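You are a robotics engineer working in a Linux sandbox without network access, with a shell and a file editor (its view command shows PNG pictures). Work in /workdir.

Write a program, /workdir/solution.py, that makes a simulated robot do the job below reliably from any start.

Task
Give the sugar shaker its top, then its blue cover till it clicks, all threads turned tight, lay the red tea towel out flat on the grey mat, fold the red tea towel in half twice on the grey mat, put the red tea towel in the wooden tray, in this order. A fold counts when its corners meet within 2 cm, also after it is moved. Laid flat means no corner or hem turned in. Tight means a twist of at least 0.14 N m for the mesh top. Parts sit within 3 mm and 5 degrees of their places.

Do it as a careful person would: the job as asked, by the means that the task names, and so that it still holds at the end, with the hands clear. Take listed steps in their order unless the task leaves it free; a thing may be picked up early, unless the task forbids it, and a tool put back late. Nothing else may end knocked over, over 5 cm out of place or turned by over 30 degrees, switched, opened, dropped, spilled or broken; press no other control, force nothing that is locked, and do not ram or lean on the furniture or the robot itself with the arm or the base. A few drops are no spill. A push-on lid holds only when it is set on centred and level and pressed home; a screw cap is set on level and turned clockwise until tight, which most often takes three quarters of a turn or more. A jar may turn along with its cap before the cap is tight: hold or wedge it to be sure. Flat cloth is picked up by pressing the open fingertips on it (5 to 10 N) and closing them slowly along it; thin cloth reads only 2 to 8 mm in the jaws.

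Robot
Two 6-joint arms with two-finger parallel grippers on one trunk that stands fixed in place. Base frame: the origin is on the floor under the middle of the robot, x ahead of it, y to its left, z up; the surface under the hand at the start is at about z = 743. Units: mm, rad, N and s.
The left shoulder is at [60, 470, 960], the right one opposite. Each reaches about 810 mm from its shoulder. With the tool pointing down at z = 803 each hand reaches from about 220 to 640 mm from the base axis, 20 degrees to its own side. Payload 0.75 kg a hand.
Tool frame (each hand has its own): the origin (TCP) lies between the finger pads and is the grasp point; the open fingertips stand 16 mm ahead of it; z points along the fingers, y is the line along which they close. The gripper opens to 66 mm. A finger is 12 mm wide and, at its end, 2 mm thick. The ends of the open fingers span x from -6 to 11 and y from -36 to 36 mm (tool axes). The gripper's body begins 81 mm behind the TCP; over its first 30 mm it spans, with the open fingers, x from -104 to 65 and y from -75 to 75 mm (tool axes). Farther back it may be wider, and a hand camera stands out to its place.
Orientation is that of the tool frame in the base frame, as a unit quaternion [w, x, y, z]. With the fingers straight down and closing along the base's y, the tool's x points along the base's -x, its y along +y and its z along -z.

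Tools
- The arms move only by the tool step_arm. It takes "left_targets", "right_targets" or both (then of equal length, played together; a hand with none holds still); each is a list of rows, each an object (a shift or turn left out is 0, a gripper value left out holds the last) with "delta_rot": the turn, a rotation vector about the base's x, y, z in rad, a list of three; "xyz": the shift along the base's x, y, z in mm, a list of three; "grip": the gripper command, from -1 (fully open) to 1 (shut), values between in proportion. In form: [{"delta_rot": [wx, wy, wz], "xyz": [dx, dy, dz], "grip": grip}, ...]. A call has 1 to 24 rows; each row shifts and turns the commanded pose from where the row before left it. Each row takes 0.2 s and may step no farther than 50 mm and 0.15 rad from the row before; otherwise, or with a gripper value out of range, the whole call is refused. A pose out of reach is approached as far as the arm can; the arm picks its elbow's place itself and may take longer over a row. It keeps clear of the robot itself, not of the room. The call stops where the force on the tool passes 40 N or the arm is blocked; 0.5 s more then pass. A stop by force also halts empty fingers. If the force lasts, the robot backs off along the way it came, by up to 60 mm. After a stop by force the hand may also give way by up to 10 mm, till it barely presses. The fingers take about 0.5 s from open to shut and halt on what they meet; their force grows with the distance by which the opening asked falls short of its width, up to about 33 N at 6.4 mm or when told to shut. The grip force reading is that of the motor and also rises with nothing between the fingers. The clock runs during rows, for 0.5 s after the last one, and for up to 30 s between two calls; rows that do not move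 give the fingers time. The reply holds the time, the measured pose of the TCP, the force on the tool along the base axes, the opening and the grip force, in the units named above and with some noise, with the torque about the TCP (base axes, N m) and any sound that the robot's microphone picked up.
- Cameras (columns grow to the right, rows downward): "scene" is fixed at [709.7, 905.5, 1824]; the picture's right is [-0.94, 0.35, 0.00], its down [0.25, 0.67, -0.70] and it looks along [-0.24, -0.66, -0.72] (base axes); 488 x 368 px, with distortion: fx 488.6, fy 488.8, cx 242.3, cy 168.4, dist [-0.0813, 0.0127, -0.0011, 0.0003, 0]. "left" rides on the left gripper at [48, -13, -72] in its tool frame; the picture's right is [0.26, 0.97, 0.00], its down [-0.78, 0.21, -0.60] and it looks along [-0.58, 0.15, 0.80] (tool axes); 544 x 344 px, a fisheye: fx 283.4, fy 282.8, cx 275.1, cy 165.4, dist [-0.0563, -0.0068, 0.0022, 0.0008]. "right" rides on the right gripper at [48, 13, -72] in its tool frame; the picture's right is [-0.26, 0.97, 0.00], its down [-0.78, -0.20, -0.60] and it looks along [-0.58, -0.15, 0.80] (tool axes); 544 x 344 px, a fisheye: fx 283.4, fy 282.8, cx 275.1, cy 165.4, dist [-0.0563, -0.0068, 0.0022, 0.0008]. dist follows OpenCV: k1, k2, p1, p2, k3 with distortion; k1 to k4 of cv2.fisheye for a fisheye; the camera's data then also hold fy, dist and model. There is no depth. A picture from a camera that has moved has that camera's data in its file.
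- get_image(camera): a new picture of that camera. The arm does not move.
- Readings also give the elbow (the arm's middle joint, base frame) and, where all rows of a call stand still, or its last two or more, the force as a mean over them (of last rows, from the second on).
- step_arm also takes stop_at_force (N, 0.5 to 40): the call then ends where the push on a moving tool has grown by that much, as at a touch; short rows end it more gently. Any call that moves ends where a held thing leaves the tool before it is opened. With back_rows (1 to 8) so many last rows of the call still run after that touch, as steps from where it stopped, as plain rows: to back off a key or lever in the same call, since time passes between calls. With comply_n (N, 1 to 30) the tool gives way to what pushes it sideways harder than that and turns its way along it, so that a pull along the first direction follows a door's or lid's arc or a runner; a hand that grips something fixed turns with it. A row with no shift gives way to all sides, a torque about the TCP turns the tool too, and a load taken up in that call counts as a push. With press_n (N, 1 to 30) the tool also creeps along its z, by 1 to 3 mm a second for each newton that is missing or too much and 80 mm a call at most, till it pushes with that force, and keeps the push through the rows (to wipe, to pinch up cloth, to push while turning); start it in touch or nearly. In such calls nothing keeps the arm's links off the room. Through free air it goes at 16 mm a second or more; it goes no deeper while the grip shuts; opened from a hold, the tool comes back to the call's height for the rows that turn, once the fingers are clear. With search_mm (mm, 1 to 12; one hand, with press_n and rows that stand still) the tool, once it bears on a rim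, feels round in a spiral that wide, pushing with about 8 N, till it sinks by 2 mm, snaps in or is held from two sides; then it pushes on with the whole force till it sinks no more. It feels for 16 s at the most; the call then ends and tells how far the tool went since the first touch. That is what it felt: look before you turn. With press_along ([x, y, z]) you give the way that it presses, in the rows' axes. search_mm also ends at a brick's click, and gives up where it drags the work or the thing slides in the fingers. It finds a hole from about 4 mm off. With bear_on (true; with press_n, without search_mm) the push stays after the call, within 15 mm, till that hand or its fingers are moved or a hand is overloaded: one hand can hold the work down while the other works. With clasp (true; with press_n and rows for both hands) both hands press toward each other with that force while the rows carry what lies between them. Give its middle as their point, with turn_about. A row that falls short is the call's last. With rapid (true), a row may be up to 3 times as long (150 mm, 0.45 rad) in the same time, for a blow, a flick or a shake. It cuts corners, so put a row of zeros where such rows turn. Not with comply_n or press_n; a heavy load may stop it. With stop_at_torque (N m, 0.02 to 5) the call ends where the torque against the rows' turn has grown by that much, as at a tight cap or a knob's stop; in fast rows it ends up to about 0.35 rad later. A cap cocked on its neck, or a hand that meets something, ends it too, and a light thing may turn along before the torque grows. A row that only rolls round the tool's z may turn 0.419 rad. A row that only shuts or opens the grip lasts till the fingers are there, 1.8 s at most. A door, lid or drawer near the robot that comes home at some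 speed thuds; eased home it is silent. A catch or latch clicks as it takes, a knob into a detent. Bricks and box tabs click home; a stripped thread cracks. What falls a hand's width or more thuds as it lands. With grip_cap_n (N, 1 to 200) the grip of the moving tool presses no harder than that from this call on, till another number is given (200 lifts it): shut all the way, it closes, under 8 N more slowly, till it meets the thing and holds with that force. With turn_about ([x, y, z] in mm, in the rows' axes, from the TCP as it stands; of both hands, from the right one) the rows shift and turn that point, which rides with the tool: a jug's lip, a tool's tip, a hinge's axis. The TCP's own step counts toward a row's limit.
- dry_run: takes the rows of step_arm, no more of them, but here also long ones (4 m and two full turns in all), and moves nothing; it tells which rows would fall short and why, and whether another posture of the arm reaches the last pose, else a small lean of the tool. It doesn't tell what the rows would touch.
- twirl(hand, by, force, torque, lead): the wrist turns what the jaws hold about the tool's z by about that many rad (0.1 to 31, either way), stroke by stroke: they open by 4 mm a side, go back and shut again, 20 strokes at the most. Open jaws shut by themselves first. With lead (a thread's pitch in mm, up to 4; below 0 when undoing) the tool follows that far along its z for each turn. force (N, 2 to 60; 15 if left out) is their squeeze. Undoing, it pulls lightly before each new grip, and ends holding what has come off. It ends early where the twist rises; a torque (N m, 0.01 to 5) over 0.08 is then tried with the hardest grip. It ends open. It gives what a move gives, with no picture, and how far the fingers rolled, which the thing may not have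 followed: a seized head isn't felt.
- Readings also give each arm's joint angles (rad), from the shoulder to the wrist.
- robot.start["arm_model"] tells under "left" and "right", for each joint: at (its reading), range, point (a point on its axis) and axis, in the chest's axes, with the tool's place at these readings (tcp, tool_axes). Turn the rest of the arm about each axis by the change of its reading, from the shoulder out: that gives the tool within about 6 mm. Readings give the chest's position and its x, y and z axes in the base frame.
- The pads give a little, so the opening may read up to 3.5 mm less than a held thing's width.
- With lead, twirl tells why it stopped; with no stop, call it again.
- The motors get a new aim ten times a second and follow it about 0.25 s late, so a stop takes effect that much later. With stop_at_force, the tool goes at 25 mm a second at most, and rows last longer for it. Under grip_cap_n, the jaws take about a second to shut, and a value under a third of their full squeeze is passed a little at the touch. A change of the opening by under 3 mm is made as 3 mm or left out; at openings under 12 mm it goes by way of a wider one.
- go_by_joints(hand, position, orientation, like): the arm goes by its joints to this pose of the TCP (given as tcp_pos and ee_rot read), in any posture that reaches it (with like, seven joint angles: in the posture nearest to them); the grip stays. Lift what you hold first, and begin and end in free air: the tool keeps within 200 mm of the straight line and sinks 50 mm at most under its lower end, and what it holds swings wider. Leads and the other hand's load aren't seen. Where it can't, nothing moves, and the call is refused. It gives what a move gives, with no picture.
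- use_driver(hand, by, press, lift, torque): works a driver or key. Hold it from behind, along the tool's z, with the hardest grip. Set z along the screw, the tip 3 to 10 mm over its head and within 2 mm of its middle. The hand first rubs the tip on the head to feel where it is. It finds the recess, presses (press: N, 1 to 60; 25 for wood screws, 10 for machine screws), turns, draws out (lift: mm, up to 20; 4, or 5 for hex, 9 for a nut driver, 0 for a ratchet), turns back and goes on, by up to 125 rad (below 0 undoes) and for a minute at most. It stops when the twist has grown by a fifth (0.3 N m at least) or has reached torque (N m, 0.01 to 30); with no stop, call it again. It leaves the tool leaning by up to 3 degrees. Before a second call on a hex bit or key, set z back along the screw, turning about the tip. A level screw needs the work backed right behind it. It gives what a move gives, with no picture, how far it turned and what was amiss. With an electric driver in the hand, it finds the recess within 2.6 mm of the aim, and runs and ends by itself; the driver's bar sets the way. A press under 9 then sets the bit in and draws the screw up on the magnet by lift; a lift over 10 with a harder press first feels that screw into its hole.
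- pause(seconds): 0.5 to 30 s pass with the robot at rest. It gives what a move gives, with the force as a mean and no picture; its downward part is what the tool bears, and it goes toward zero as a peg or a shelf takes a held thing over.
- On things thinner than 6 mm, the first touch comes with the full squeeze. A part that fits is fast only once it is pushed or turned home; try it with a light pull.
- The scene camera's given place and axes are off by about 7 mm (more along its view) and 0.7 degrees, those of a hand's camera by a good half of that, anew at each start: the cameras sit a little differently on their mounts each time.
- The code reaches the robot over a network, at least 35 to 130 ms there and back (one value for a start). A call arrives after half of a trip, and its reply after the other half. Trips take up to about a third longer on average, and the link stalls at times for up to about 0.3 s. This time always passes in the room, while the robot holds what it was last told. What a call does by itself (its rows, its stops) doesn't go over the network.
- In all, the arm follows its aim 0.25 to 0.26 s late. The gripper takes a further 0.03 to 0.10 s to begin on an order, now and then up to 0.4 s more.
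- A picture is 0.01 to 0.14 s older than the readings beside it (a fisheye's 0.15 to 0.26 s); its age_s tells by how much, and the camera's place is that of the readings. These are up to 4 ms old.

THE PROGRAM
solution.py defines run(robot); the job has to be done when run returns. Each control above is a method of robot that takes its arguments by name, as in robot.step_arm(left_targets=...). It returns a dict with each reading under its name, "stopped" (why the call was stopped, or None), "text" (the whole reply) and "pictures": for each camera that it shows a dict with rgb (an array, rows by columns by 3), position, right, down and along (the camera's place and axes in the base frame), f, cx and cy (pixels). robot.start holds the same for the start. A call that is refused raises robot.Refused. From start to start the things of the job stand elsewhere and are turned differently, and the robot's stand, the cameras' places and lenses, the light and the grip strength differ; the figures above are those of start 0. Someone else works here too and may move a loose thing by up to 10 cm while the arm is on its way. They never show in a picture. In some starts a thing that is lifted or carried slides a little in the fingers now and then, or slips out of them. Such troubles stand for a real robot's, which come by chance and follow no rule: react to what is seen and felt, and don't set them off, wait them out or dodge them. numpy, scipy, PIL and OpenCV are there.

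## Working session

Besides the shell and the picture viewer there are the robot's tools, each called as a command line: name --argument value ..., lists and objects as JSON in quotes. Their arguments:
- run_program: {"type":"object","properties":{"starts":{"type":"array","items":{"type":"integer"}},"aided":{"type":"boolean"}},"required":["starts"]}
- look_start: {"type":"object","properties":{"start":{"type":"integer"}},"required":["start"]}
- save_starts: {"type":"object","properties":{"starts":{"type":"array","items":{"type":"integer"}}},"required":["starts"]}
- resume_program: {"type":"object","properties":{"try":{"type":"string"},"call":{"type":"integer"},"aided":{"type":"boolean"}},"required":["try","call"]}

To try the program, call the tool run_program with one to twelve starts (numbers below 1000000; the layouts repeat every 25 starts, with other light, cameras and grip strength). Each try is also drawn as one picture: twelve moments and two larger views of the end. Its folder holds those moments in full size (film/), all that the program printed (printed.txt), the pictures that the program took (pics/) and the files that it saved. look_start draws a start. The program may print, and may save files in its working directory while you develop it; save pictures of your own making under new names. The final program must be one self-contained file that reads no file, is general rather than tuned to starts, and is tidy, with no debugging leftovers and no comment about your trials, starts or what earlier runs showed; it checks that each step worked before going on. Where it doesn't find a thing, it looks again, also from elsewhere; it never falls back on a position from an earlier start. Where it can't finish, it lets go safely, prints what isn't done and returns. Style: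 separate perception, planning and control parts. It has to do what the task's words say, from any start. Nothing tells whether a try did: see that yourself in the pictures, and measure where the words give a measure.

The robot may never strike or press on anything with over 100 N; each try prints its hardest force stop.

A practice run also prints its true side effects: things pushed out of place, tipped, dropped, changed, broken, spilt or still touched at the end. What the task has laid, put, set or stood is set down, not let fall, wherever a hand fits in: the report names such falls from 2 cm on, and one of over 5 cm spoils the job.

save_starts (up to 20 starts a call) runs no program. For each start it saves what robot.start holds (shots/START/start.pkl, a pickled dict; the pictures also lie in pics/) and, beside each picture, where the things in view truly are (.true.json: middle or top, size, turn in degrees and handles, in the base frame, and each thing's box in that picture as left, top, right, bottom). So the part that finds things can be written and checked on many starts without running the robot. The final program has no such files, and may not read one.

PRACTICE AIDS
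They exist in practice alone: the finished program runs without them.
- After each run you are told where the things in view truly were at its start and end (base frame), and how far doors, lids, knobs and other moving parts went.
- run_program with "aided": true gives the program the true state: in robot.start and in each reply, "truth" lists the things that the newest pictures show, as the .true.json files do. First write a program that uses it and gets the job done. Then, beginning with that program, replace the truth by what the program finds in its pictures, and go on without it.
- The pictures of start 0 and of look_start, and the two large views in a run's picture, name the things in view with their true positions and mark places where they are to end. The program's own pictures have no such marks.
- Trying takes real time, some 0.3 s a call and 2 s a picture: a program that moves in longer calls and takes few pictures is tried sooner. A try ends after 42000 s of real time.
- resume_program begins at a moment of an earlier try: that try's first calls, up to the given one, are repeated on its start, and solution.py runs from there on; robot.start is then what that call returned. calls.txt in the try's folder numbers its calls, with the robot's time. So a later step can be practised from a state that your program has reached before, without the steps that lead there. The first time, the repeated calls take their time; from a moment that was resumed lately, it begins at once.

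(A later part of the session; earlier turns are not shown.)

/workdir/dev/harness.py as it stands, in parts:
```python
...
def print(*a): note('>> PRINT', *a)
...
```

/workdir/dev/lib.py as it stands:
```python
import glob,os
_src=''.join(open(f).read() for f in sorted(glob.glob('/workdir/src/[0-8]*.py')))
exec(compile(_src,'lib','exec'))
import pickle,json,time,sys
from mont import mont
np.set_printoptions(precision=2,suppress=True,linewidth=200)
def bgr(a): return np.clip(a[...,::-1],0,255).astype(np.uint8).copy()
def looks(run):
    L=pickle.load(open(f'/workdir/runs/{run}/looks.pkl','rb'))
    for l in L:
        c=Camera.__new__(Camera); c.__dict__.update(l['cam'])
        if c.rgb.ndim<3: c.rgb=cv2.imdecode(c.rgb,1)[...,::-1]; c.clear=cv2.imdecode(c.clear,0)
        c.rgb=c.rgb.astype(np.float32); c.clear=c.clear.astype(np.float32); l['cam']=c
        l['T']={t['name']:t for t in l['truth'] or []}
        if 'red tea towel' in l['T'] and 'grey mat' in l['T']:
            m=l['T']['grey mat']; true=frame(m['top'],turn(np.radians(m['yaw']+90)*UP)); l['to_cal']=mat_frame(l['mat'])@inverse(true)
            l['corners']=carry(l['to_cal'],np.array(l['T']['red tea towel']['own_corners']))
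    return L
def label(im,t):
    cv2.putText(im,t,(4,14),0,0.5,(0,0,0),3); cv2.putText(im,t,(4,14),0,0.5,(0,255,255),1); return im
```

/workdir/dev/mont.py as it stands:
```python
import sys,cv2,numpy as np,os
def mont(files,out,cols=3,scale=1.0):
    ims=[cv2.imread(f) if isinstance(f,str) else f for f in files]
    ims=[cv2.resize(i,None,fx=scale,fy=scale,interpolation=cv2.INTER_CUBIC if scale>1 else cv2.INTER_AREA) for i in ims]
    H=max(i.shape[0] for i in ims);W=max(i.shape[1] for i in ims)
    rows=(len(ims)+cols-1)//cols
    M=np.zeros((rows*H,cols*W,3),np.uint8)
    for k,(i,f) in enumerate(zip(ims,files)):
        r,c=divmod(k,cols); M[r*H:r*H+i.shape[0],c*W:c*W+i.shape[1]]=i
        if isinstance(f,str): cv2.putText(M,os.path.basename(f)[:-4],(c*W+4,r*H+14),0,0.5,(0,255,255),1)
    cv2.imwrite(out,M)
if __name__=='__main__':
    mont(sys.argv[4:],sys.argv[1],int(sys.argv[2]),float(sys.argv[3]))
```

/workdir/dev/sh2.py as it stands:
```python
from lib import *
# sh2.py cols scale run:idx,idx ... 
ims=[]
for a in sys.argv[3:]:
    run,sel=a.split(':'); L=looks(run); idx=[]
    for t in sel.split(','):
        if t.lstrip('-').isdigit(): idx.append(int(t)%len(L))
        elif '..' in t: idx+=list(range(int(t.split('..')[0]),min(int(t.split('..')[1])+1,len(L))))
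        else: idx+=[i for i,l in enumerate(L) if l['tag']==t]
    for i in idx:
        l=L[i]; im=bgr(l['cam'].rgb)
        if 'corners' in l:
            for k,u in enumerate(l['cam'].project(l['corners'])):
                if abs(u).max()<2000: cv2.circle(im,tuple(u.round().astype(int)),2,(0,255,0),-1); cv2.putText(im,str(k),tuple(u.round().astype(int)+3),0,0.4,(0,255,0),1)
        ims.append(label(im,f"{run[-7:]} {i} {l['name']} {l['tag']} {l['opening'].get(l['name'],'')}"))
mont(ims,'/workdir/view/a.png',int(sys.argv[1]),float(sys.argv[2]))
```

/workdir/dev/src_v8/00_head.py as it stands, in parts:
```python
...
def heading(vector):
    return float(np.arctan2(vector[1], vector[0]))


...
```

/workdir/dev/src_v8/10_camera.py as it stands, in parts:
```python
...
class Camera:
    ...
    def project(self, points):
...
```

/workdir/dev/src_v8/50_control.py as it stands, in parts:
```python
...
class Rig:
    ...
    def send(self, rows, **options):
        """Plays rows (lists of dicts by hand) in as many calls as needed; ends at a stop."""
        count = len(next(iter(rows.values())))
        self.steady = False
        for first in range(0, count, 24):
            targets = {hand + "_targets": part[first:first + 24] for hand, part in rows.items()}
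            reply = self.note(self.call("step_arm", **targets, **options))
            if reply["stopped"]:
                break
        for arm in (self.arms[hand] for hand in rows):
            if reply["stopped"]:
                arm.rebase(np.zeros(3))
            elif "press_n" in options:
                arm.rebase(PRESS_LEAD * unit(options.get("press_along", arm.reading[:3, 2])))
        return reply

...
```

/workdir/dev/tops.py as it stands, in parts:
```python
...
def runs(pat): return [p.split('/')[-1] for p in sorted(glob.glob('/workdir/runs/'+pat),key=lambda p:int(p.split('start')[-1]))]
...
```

View /workdir/view/a.png

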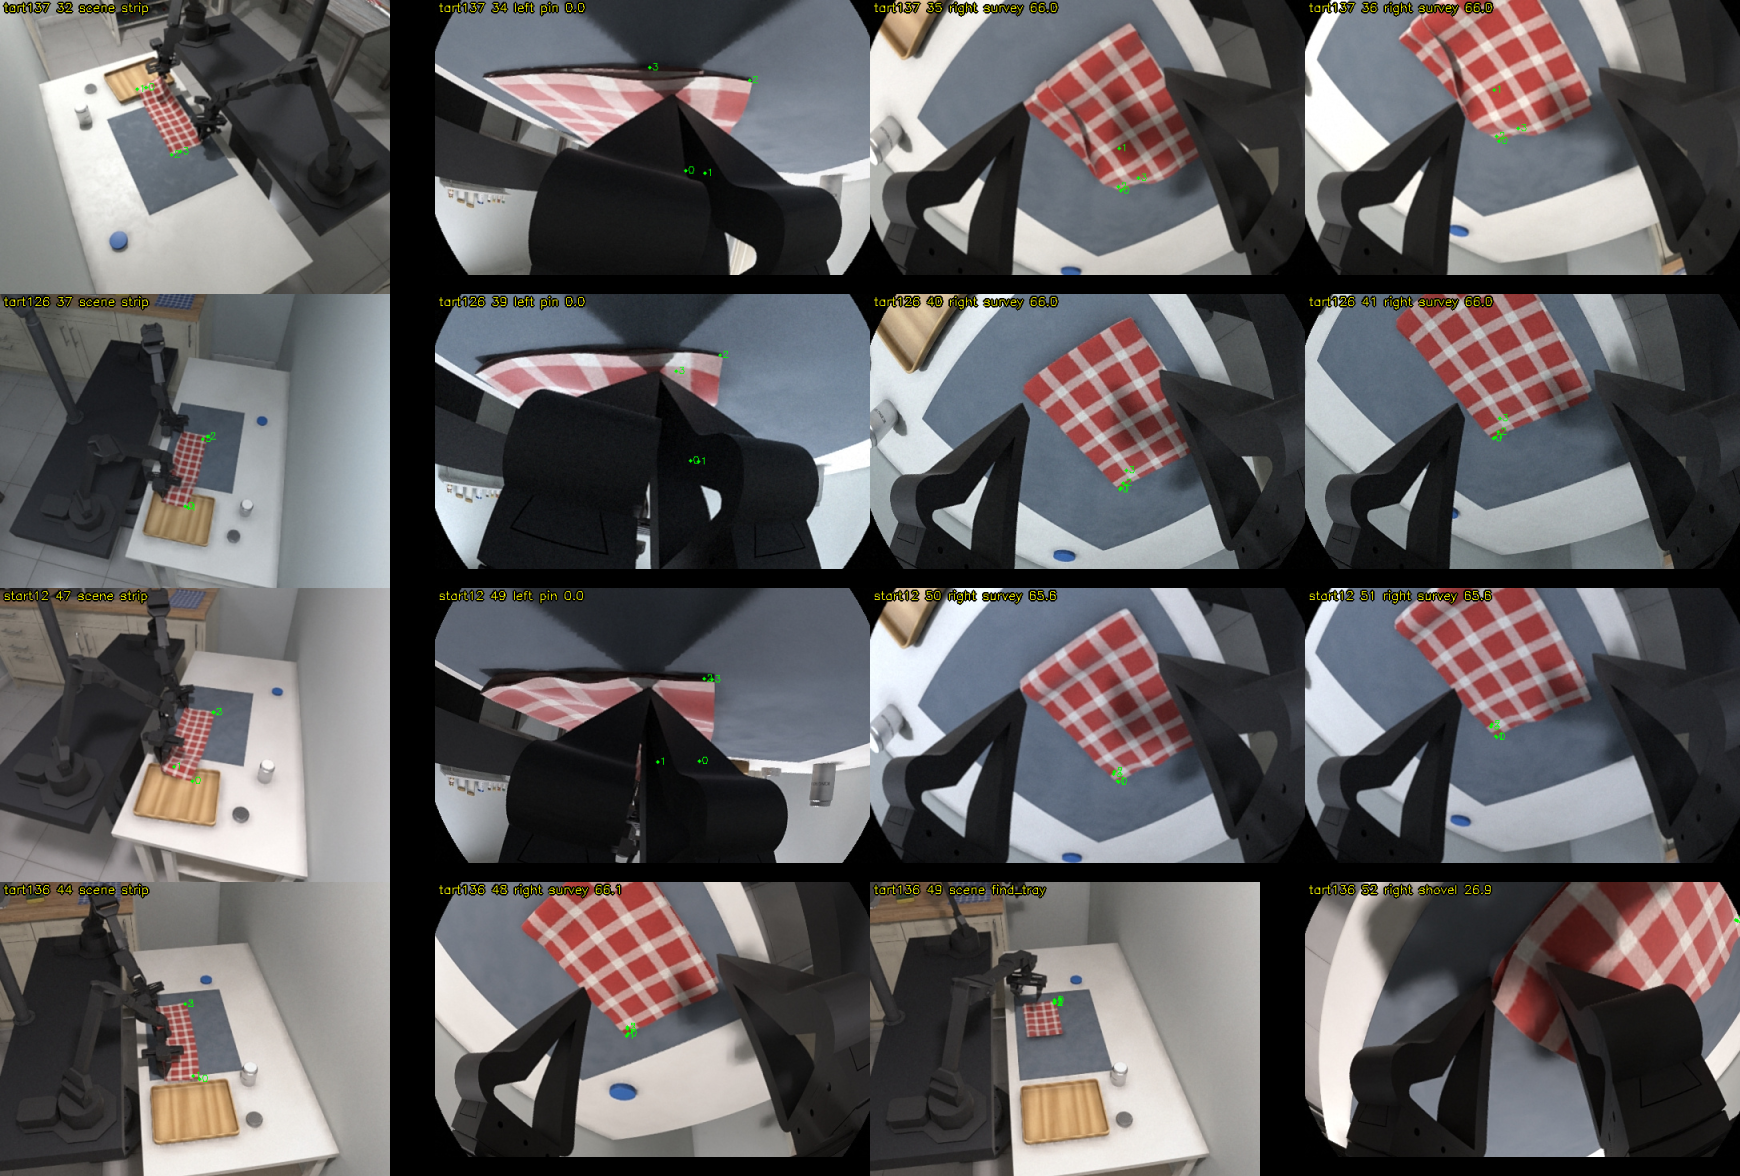

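```bash
cd /workdir; f(){ awk -v b=$2 -v c=$3 '{n=substr($1,2)+0} n>=b && n<=c' runs/062_start$1/log.txt | sed -E 's/can \[.*towel own//; s/M\[[^]]*\] //g; s/F\[[^]]*\] //g; s/step_arm//; s/, /,/g; s/ [0-9.]+s / /; s/press_along[^]]*\]//' | cut -c1-170; }; f 132 76 82; f 15 58 102 | grep -E "look|\[1\]|>>"; cd dev; python3 sh2.py 4 0.8 062_start15:-9,-8,-7,-6,-5,-4,-3,-1 062_start132:-3,-2 062_start12:-2,-1
```

```text
[76 111s]    .   [3] l p[407.3,138.9,867.2] w65.5 g0.1 
[77 113s]    .   [8] l p[410.0,11.2,864.6] w65.5 g0.0 
[78 114s]    .   [1] l p[410.0,11.2,864.5] w1.5 g26.7 
[79 116s]    . pause {'seconds': 0.5} [] l p[410.0,11.2,864.5] w1.5 g27.2 r p[386.3,-18.3,1305.4] w0.5 g27.3 
[80 116s] look 15 scene truth  [[359,-30,1298],[379,-44,1076],[399,22,834],[369,12,910]] top 1312.0 open 0.08
[80 116s] >> < catch_lowest_corner span 477 l:w1.5 tip[398  -5 851] c2@35 r:w0.5 tip[ 390    0 1310] c0@42
[81 121s]    .   [24,24] l p[389.4,165.2,1106.8] w1.5 g26.9 r p[385.5,-181.7,1130.1] w0.2 g26.7 
[82 122s]    .   [2,2] l p[388.7,174.1,1121.7] w1.5 g27.0 r p[386.4,-190.1,1118.9] w0.2 g26.9 
[82 122s] Traceback (most recent call last):
[58 87s]    .   [1] r p[383.2,32.1,920.2] w1.8 g32.8 
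[60 88s] look 9 scene truth  [[380,40,886],[342,13,937],[426,-15,1183],[449,-11,1027]] top 1237.0 open 0.1
[60 88s] >> < catch_lowest_corner span 319 l:w2.6 tip[ 391    0 1210] c2@43 r:w1.8 tip[375  48 910] c0@26
[62 93s]    .   [1] l p[395.1,115.7,1118.9] w65.9 g0.1 
[66 102s]    .   [1] l p[395.7,303.7,1094.8] w65.9 g0.0 
[68 106s] look 10 left sightings  [[391,2,1324],[447,-39,1067],[374,-43,823],[469,-21,921]] top 1324.0 open 0.1
[70 109s] look 11 left sightings  [[382,10,1320],[382,-80,1067],[374,-30,823],[454,-38,921]] top 1320.0 open 0.1
[72 110s] look 12 left sightings  [[384,14,1321],[329,-78,1079],[390,-47,831],[449,-43,926]] top 1322.0 open 0.1
[75 114s] look 13 left sightings  [[388,17,1318],[320,-69,1081],[383,-39,834],[424,-41,926]] top 1319.0 open 0.1
[77 116s] look 14 left sightings  [[389,16,1314],[317,-69,1078],[387,-40,831],[427,-39,922]] top 1315.0 open 0.1
[80 121s]    .   [1] l p[372.8,-28.8,857.3] w0.0 g25.2 
[81 122s]    .   [1] l p[371.7,-29.3,856.6] w65.9 g0.1 
[85 128s] look 15 left sightings  [[389,18,1311],[307,-58,1077],[386,-40,828],[432,-35,920]] top 1313.0 open 0.1
[87 130s] look 16 left sightings  [[388,16,1318],[307,-61,1083],[389,-42,835],[432,-38,927]] top 1320.0 open 0.09
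[90 135s]    .   [1] l p[377.8,-34.8,850.5] w0.0 g26.2 
[91 136s]    .   [1] l p[377.5,-35.2,850.2] w65.9 g0.0 
[95 142s] look 17 left sightings  [[388,16,1319],[295,-44,1084],[390,-40,835],[434,-36,927]] top 1320.0 open 0.09
[97 145s] look 18 left sightings  [[388,16,1317],[291,-43,1084],[386,-42,834],[432,-34,926]] top 1319.0 open 0.09
[100 150s]    .   [1] l p[377.7,-51.1,855.2] w0.0 g24.0 
[101 151s]    .   [1] l p[377.3,-51.5,854.9] w65.8 g0.0 
[102 152s] >> < catch_lowest_corner FAILED the hanging towel's lowest corner was missed
```

View /workdir/view/a.png

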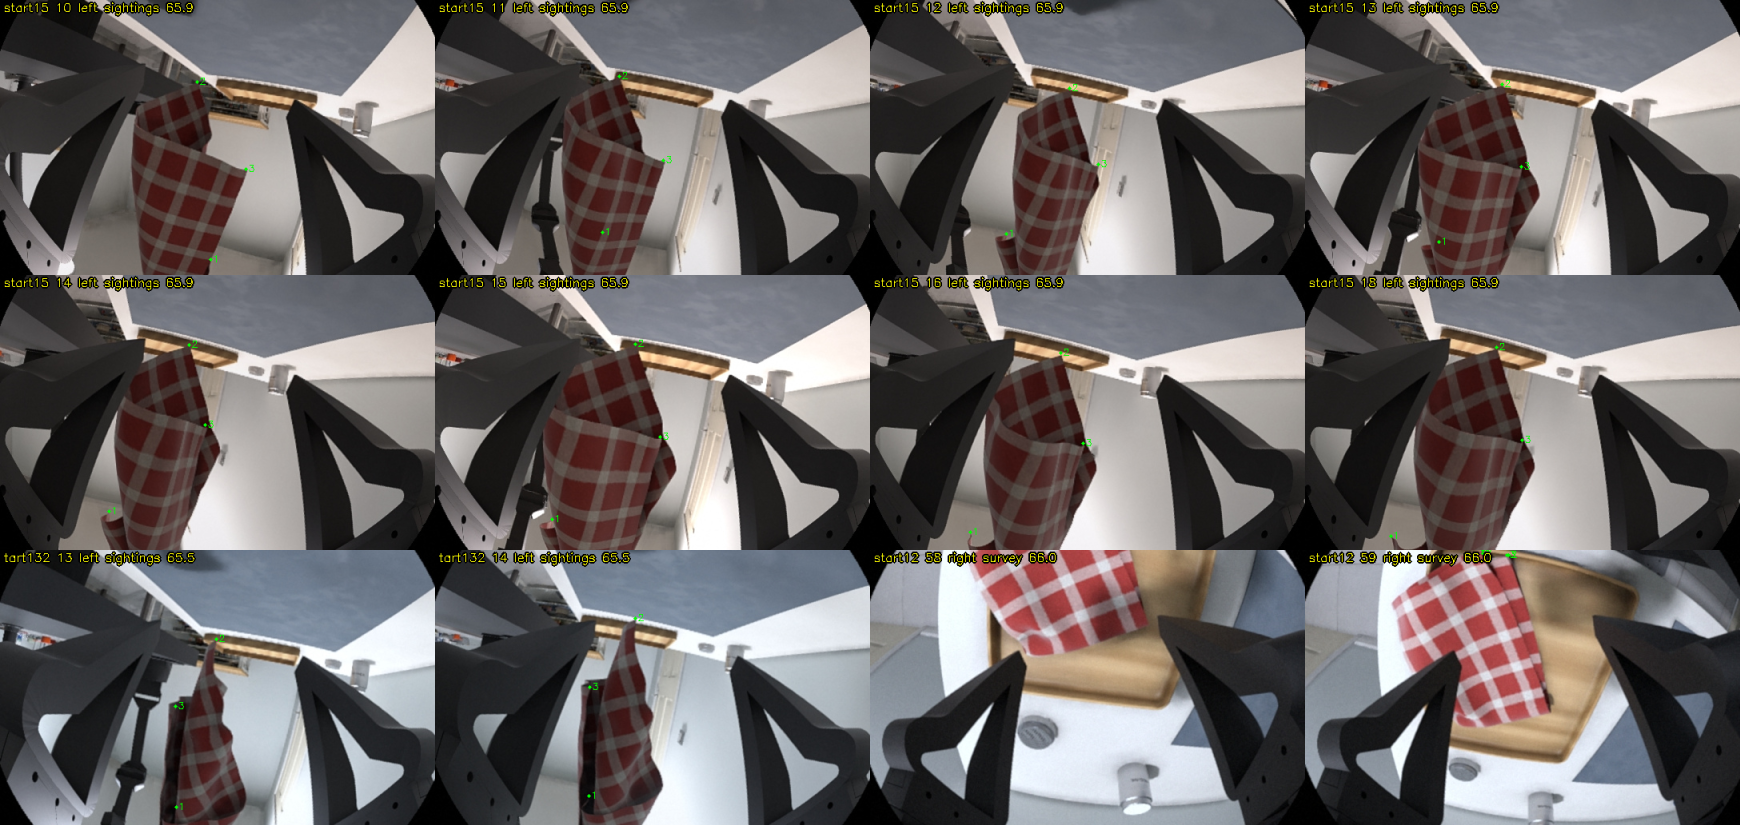

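```bash
cd /workdir/dev; cat > traystat.py <<'E'
import re,glob,sys,numpy as np
for f in sorted(sum([glob.glob(f'/workdir/runs/{r}_*/log.txt') for r in sys.argv[1:]],[])):
    L=[l for l in open(f) if '>>' in l]
    for i,l in enumerate(L):
        if 'shovel_corner' in l:
            w=re.search(r' w([\d.]+)',l).group(1); c0=np.array(eval(re.search(r'TRUE (\[\[.*?\]\])',l).group(1)))
            nxt=[k for k in L[i+1:i+4] if 'SURVEY' in k]; tr=[k for k in L[i+1:i+3] if 'find_tray' in k]
            if not nxt or not tr: continue
            m=re.search(r'true \[ *(\S+) +(\S+) *\] (\S+)',tr[0]); t=np.array([float(m.group(1)),float(m.group(2))]); a=np.radians(float(m.group(3)))
            c=np.array(eval(re.search(r'TRUE (\[\[.*?\]\])',nxt[0]).group(1))); R=np.array([[np.cos(a),-np.sin(a)],[np.sin(a),np.cos(a)]])
            p=(np.median(c,0)[:2]-t)@R; p0=(np.median(c0,0)[:2]-t)@R
            print(f.split('/')[-2],'w',w,'tray',t.round(),round(np.degrees(a)),'start',p0.round(),'end',p.round(),'head %.0f'%(np.degrees(np.arctan2(p[1]+68,p[0]-100))%360),l.split()[-1],nxt[0].split()[-1])
E
python3 traystat.py 057 058 059 060 062
```

```text
057_start15 w 3.5 tray [ 422. -442.] -2 start [-13. 553.] end [-110.   37.] head 153 16.4 13.0
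057_start16 w 3.1 tray [ 416. -448.] 5 start [ 70. 552.] end [-94.  70.] head 145 12.2 16.7
057_start22 w 4.4 tray [ 413. -454.] 4 start [ 70. 559.] end [-115.   47.] head 152 11.0 7.8
057_start5 w 3.3 tray [ 412. -456.] -4 start [-11. 560.] end [-101.   61.] head 147 16.0 10.4
057_start9 w 4.5 tray [ 411. -428.] 0 start [ 30. 533.] end [-107.   40.] head 153 7.8 6.4
060_start100 w 3.2 tray [ 401. -454.] 4 start [ 75. 555.] end [-130.  -55.] head 177 28.2 24.1
060_start101 w 4.7 tray [ 425. -352.] 1 start [ 24. 451.] end [-84.  85.] head 140 14.9 10.7
060_start106 w 5.3 tray [ 412. -454.] -3 start [ -2. 555.] end [-115.   38.] head 154 9.9 11.8
060_start107 w 2.7 tray [ 408. -466.] 4 start [ 67. 567.] end [-85.  57.] head 146 11.6 13.4
060_start108 w 3.3 tray [ 404. -449.] 0 start [ 36. 556.] end [-107.   58.] head 149 21.9 9.0
060_start111 w 2.9 tray [ 417. -454.] 0 start [ 35. 559.] end [-110.   42.] head 152 8.1 7.3
060_start113 w 2.5 tray [ 461. -537.] -1 start [  9. 624.] end [-130.   15.] head 160 18.8 17.8
060_start123 w 3.1 tray [ 417. -371.] 3 start [ 42. 470.] end [-95.  78.] head 143 8.8 7.9
062_start12 w 2.6 tray [ 409. -374.] 5 start [ 84. 468.] end [-135.  -42.] head 174 20.5 25.3
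062_start126 w 5.2 tray [ 419. -350.] 1 start [ 34. 448.] end [-130.   33.] head 156 33.7 10.8
062_start135 w 2.6 tray [ 414. -470.] -10 start [-74. 574.] end [-123.   31.] head 156 16.5 18.6
062_start137 w 4.6 tray [ 409. -374.] 5 start [ 59. 465.] end [-89.  57.] head 147 85.1 79.8
062_start138 w 3.1 tray [ 458. -536.] -1 start [ 18. 613.] end [-104.   38.] head 152 13.7 11.2
062_start16 w 3.1 tray [ 419. -449.] 5 start [ 73. 553.] end [-115.   31.] head 155 12.2 14.5
062_start21 w 3.5 tray [ 415. -452.] -9 start [-57. 553.] end [-112.   37.] head 154 6.1 5.0
```

View /workdir/runs/062_start12/film.png

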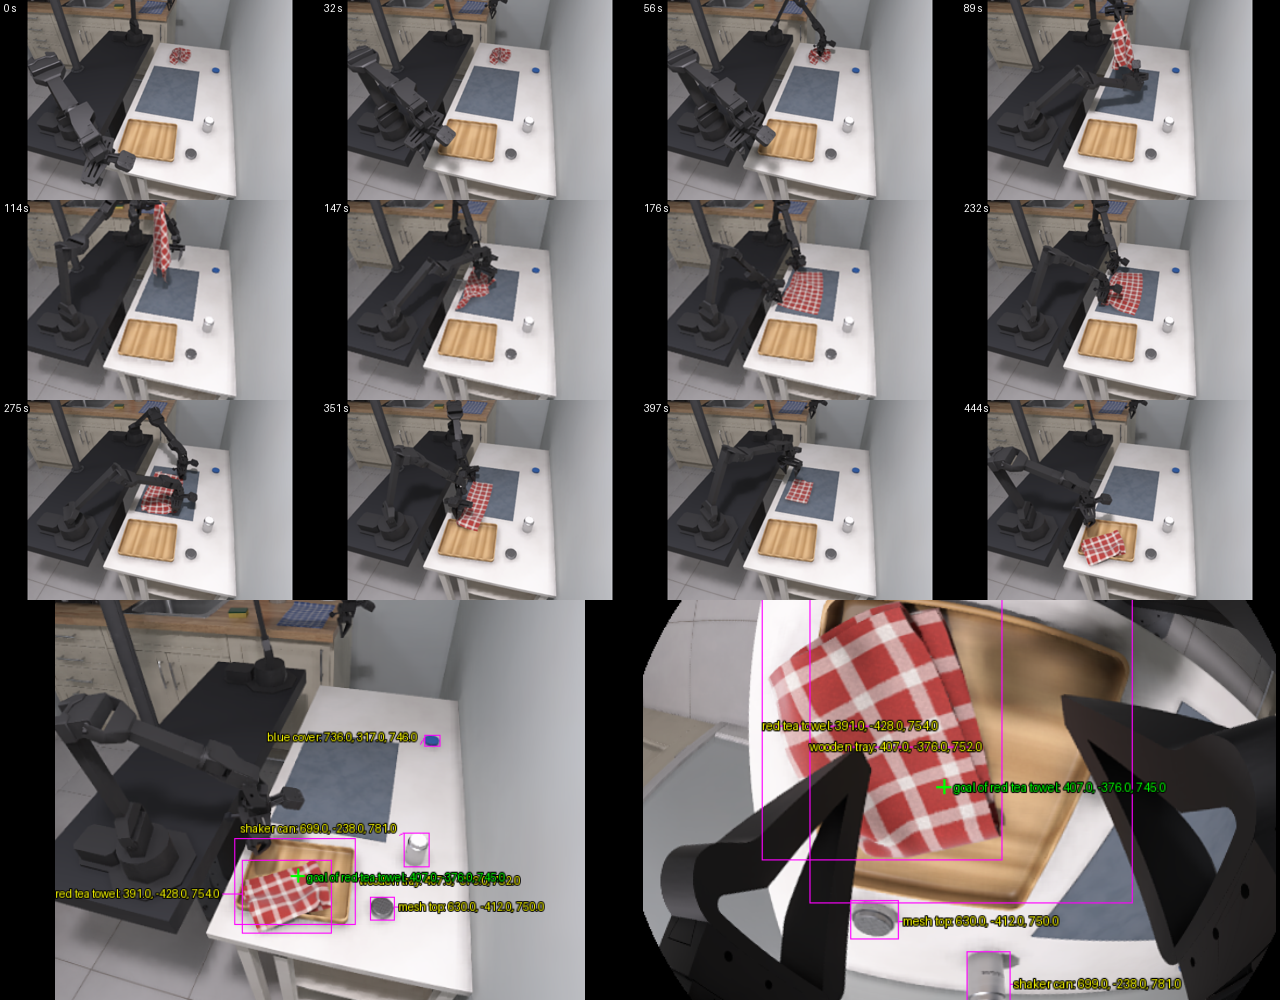

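```bash
cd /workdir/dev; cat > facestat.py <<'E'
import re,glob,sys,numpy as np
out=[]
for f in sorted(sum([glob.glob(f'/workdir/runs/{r}_*/log.txt') for r in sys.argv[1:]],[])):
    C=[];last=None;fl=[];first=None;S=[]
    for l in open(f):
        m=re.search(r'towel own (\[\[.*?\]\])',l)
        if m:
            last=np.array(eval(m.group(1)))
            if 'sightings' in l and first is None: first=last
        if 'catch_lowest_corner span' in l: C.append(last); S.append(first); first=None
        if 'Setback' in l and C: break
        m=re.search(r"flaps (\{.*\})",l)
        if m and '>>' in l:
            fl.append(eval(m.group(1)))
            if len(fl)==2: break
    if len(C)!=2 or not fl: continue
    k='A' if fl[-1]['left']>fl[-1]['right'] else 'B'
    def d(c,i): return f"c1{(c[1]-c[i])[:2]} c3{(c[3]-c[i])[:2]}"
    def ang(c): v=(c[1]-c[3]); return int(np.degrees(np.arctan2(v[1],v[0])))
    def az(c,i): v=c[i]-(c[0]+c[2])/2; return f"{int(np.degrees(np.arctan2(v[1],v[0])))%360:3d}/{int(np.hypot(*v[:2])):3d}"
    out.append(f"{k} {f.split('/')[-2]:13s} 1st: {ang(S[0]):4d} -> {ang(C[0]):4d} {d(C[0],0):28s} 2nd first look c1 {az(S[1],1)} c3 {az(S[1],3)}  catch c1 {az(C[1],1)} c3 {az(C[1],3)}")
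print('\n'.join(sorted(out)))
E
python3 facestat.py 057 060 061 062
```

```text
A 057_start13   1st:  166 -> -123 c1[ 25 -97] c3[ 78 -17]      2nd first look c1  96/ 53 c3  94/ 60  catch c1 104/ 59 c3  86/ 52
A 057_start2    1st:  129 ->  144 c1[  4 -18] c3[ 71 -65]      2nd first look c1 174/ 64 c3  50/ 33  catch c1 166/ 50 c3  37/ 48
A 057_start22   1st: -142 -> -140 c1[-37 -65] c3[53  8]        2nd first look c1  54/ 60 c3 293/ 67  catch c1 343/ 27 c3 134/136
A 057_start24   1st:  156 -> -120 c1[-24 -27] c3[-13  -8]      2nd first look c1 206/ 48 c3 203/ 86  catch c1 115/ 27 c3 149/ 79
A 057_start5    1st: -126 ->  -50 c1[ 99 -71] c3[42 -2]        2nd first look c1 174/ 66 c3 233/ 27  catch c1 174/ 63 c3  42/ 27
A 057_start9    1st: -122 ->  -82 c1[ 98 -72] c3[84 28]        2nd first look c1 163/ 54 c3  75/ 23  catch c1 155/ 60 c3  63/ 35
A 060_start101  1st:  163 -> -158 c1[  5 -37] c3[ 60 -15]      2nd first look c1 323/ 20 c3 115/ 65  catch c1  32/ 36 c3  85/ 88
A 060_start107  1st: -102 ->  -54 c1[98 10] c3[62 61]          2nd first look c1 157/ 62 c3  27/ 61  catch c1 168/ 67 c3  50/ 61
A 060_start108  1st:  157 -> -178 c1[-10 -17] c3[ 90 -15]      2nd first look c1 247/ 73 c3  21/ 43  catch c1 235/ 57 c3  22/ 32
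A 060_start110  1st:  140 ->  151 c1[-18 -34] c3[ 79 -86]      2nd first look c1  85/ 48 c3  62/ 36  catch c1  56/ 42 c3  56/ 44
A 061_start125  1st: -179 -> -175 c1[-48 -45] c3[ 35 -38]      2nd first look c1 182/ 43 c3 338/ 90  catch c1 200/ 48 c3 355/ 98
A 061_start127  1st: -169 ->  169 c1[ 12 -44] c3[105 -61]      2nd first look c1 308/ 63 c3   7/ 54  catch c1 227/ 84 c3   3/ 72
A 061_start129  1st: -127 ->  -76 c1[106 -26] c3[91 38]        2nd first look c1 195/ 65 c3  73/ 26  catch c1 193/ 56 c3 104/ 23
A 061_start130  1st:  159 -> -145 c1[ 93 -65] c3[112 -52]      2nd first look c1 166/ 59 c3  28/ 32  catch c1 115/ 63 c3   5/ 36
A 061_start131  1st:  121 ->  142 c1[ 12 -29] c3[ 72 -75]      2nd first look c1 164/ 56 c3  27/ 15  catch c1 168/ 57 c3  46/ 22
A 061_start134  1st:  174 -> -130 c1[-37 -16] c3[15 44]        2nd first look c1 268/ 30 c3 277/ 65  catch c1 120/ 50 c3 248/ 87
A 062_start12   1st:  137 ->  140 c1[-126  -49] c3[-67 -97]    2nd first look c1 221/ 49 c3 346/ 85  catch c1 135/ 65 c3 236/ 97
A 062_start135  1st:  148 ->  163 c1[-16 -11] c3[ 74 -37]      2nd first look c1 183/ 69 c3  34/ 90  catch c1 197/ 43 c3  18/ 81
A 062_start138  1st: -150 -> -174 c1[ -3 -68] c3[ 92 -59]      2nd first look c1 171/ 49 c3 348/ 27  catch c1 176/ 61 c3  24/ 51
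A 062_start21   1st: -100 ->  -74 c1[  89 -105] c3[ 69 -34]    2nd first look c1 188/ 61 c3  57/ 24  catch c1 193/ 50 c3  76/ 31
B 057_start12   1st:  106 ->  132 c1[-75  16] c3[ -1 -65]      2nd first look c1 219/ 69 c3 249/114  catch c1 231/ 66 c3 227/ 62
B 057_start15   1st: -156 -> -159 c1[ -68 -102] c3[  8 -73]    2nd first look c1 129/ 48 c3 197/ 94  catch c1  88/ 41 c3 179/102
B 057_start16   1st: -125 -> -171 c1[ -9 -73] c3[ 69 -62]      2nd first look c1  69/ 28 c3 199/  3  catch c1 286/ 32 c3 291/ 37
B 057_start19   1st:  161 ->  176 c1[  3 -41] c3[ 61 -45]      2nd first look c1 277/ 39 c3   5/110  catch c1 170/ 39 c3 344/ 89
B 057_start21   1st:  152 -> -146 c1[ -38 -109] c3[ 45 -55]    2nd first look c1  36/ 51 c3 202/ 18  catch c1 344/ 51 c3 180/  3
B 060_start100  1st:  125 ->  151 c1[-129   65] c3[-1 -5]      2nd first look c1 282/ 61 c3 227/ 73  catch c1 290/ 63 c3 344/113
B 060_start104  1st: -162 -> -169 c1[ -40 -107] c3[ 35 -93]    2nd first look c1 165/ 57 c3  95/ 79  catch c1 183/ 46 c3 294/ 92
B 060_start111  1st:  157 -> -138 c1[-50 -20] c3[29 51]        2nd first look c1 122/ 57 c3 206/ 81  catch c1  42/ 48 c3 134/ 73
B 060_start113  1st:  133 -> -176 c1[-11 -10] c3[90 -4]        2nd first look c1 185/ 30 c3 335/ 17  catch c1 158/ 21 c3   3/ 15
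B 060_start123  1st:  112 -> -166 c1[-77  -5] c3[25 20]        2nd first look c1 337/ 38 c3 225/118  catch c1 258/ 31 c3 140/ 82
B 061_start126  1st:   99 ->  176 c1[-109   -4] c3[  4 -10]    2nd first look c1 178/ 65 c3 351/ 97  catch c1 173/ 73 c3 347/109
B 061_start128  1st:  156 -> -124 c1[-15 -37] c3[19 12]        2nd first look c1 176/ 57 c3 225/ 84  catch c1 138/ 65 c3 192/ 83
B 061_start132  1st:  114 -> -158 c1[-62 -40] c3[25 -5]        2nd first look c1  83/ 50 c3 231/140  catch c1  58/ 53 c3 154/114
B 062_start126  1st:  163 -> -170 c1[-34 -61] c3[ 60 -45]      2nd first look c1 213/ 87 c3  80/ 64  catch c1 219/ 88 c3  99/ 51
B 062_start128  1st: -158 ->  171 c1[-110  -56] c3[-38 -67]    2nd first look c1 214/ 52 c3 339/ 63  catch c1 142/ 54 c3 266/ 71
B 062_start136  1st:  161 -> -148 c1[-79 -50] c3[25 13]        2nd first look c1 133/ 72 c3 158/ 62  catch c1 121/ 61 c3 129/ 62
B 062_start137  1st:   19 -> -158 c1[-23 -67] c3[ 51 -38]      2nd first look c1 201/ 51 c3 126/ 61  catch c1 152/ 43 c3 110/ 54
B 062_start16   1st:  109 -> -169 c1[-29 -91] c3[ 47 -77]      2nd first look c1 284/ 49 c3 175/108  catch c1 213/ 52 c3  94/ 50
B 062_start19   1st:  161 -> -153 c1[ -18 -117] c3[ 48 -84]    2nd first look c1 344/ 12 c3  44/ 42  catch c1 279/  6 c3 312/ 91
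```

```bash
cd /workdir/dev; cat > v40.py <<'E'
from lib import *
from tops import runs
ims=[]
for run in runs('062_*'):
    L=looks(run); S=[]
    for l in L:
        if l['tag']=='sightings': S.append(l)
        elif S: break
    for l in S[:3]+S[-1:]:
        im=bgr(l['cam'].rgb*1.3); P=l['cam'].project(l['corners'])
        for k,u in enumerate(P): cv2.putText(im,str(k),tuple(u.round().astype(int)+3),0,0.4,(0,255,0),1)
        u=P[0].astype(int); im=cv2.copyMakeBorder(im,200,200,200,200,0)[u[1]+180:u[1]+380,u[0]+110:u[0]+290].copy()
        ims.append(label(im,f"{run[9:]} az{np.degrees(heading(l['poses']['right'][:3,2])):.0f}"))
mont(ims,'/workdir/view/a.png',8,1.1)
E
python3 v40.py
```

```text
(no output)
```

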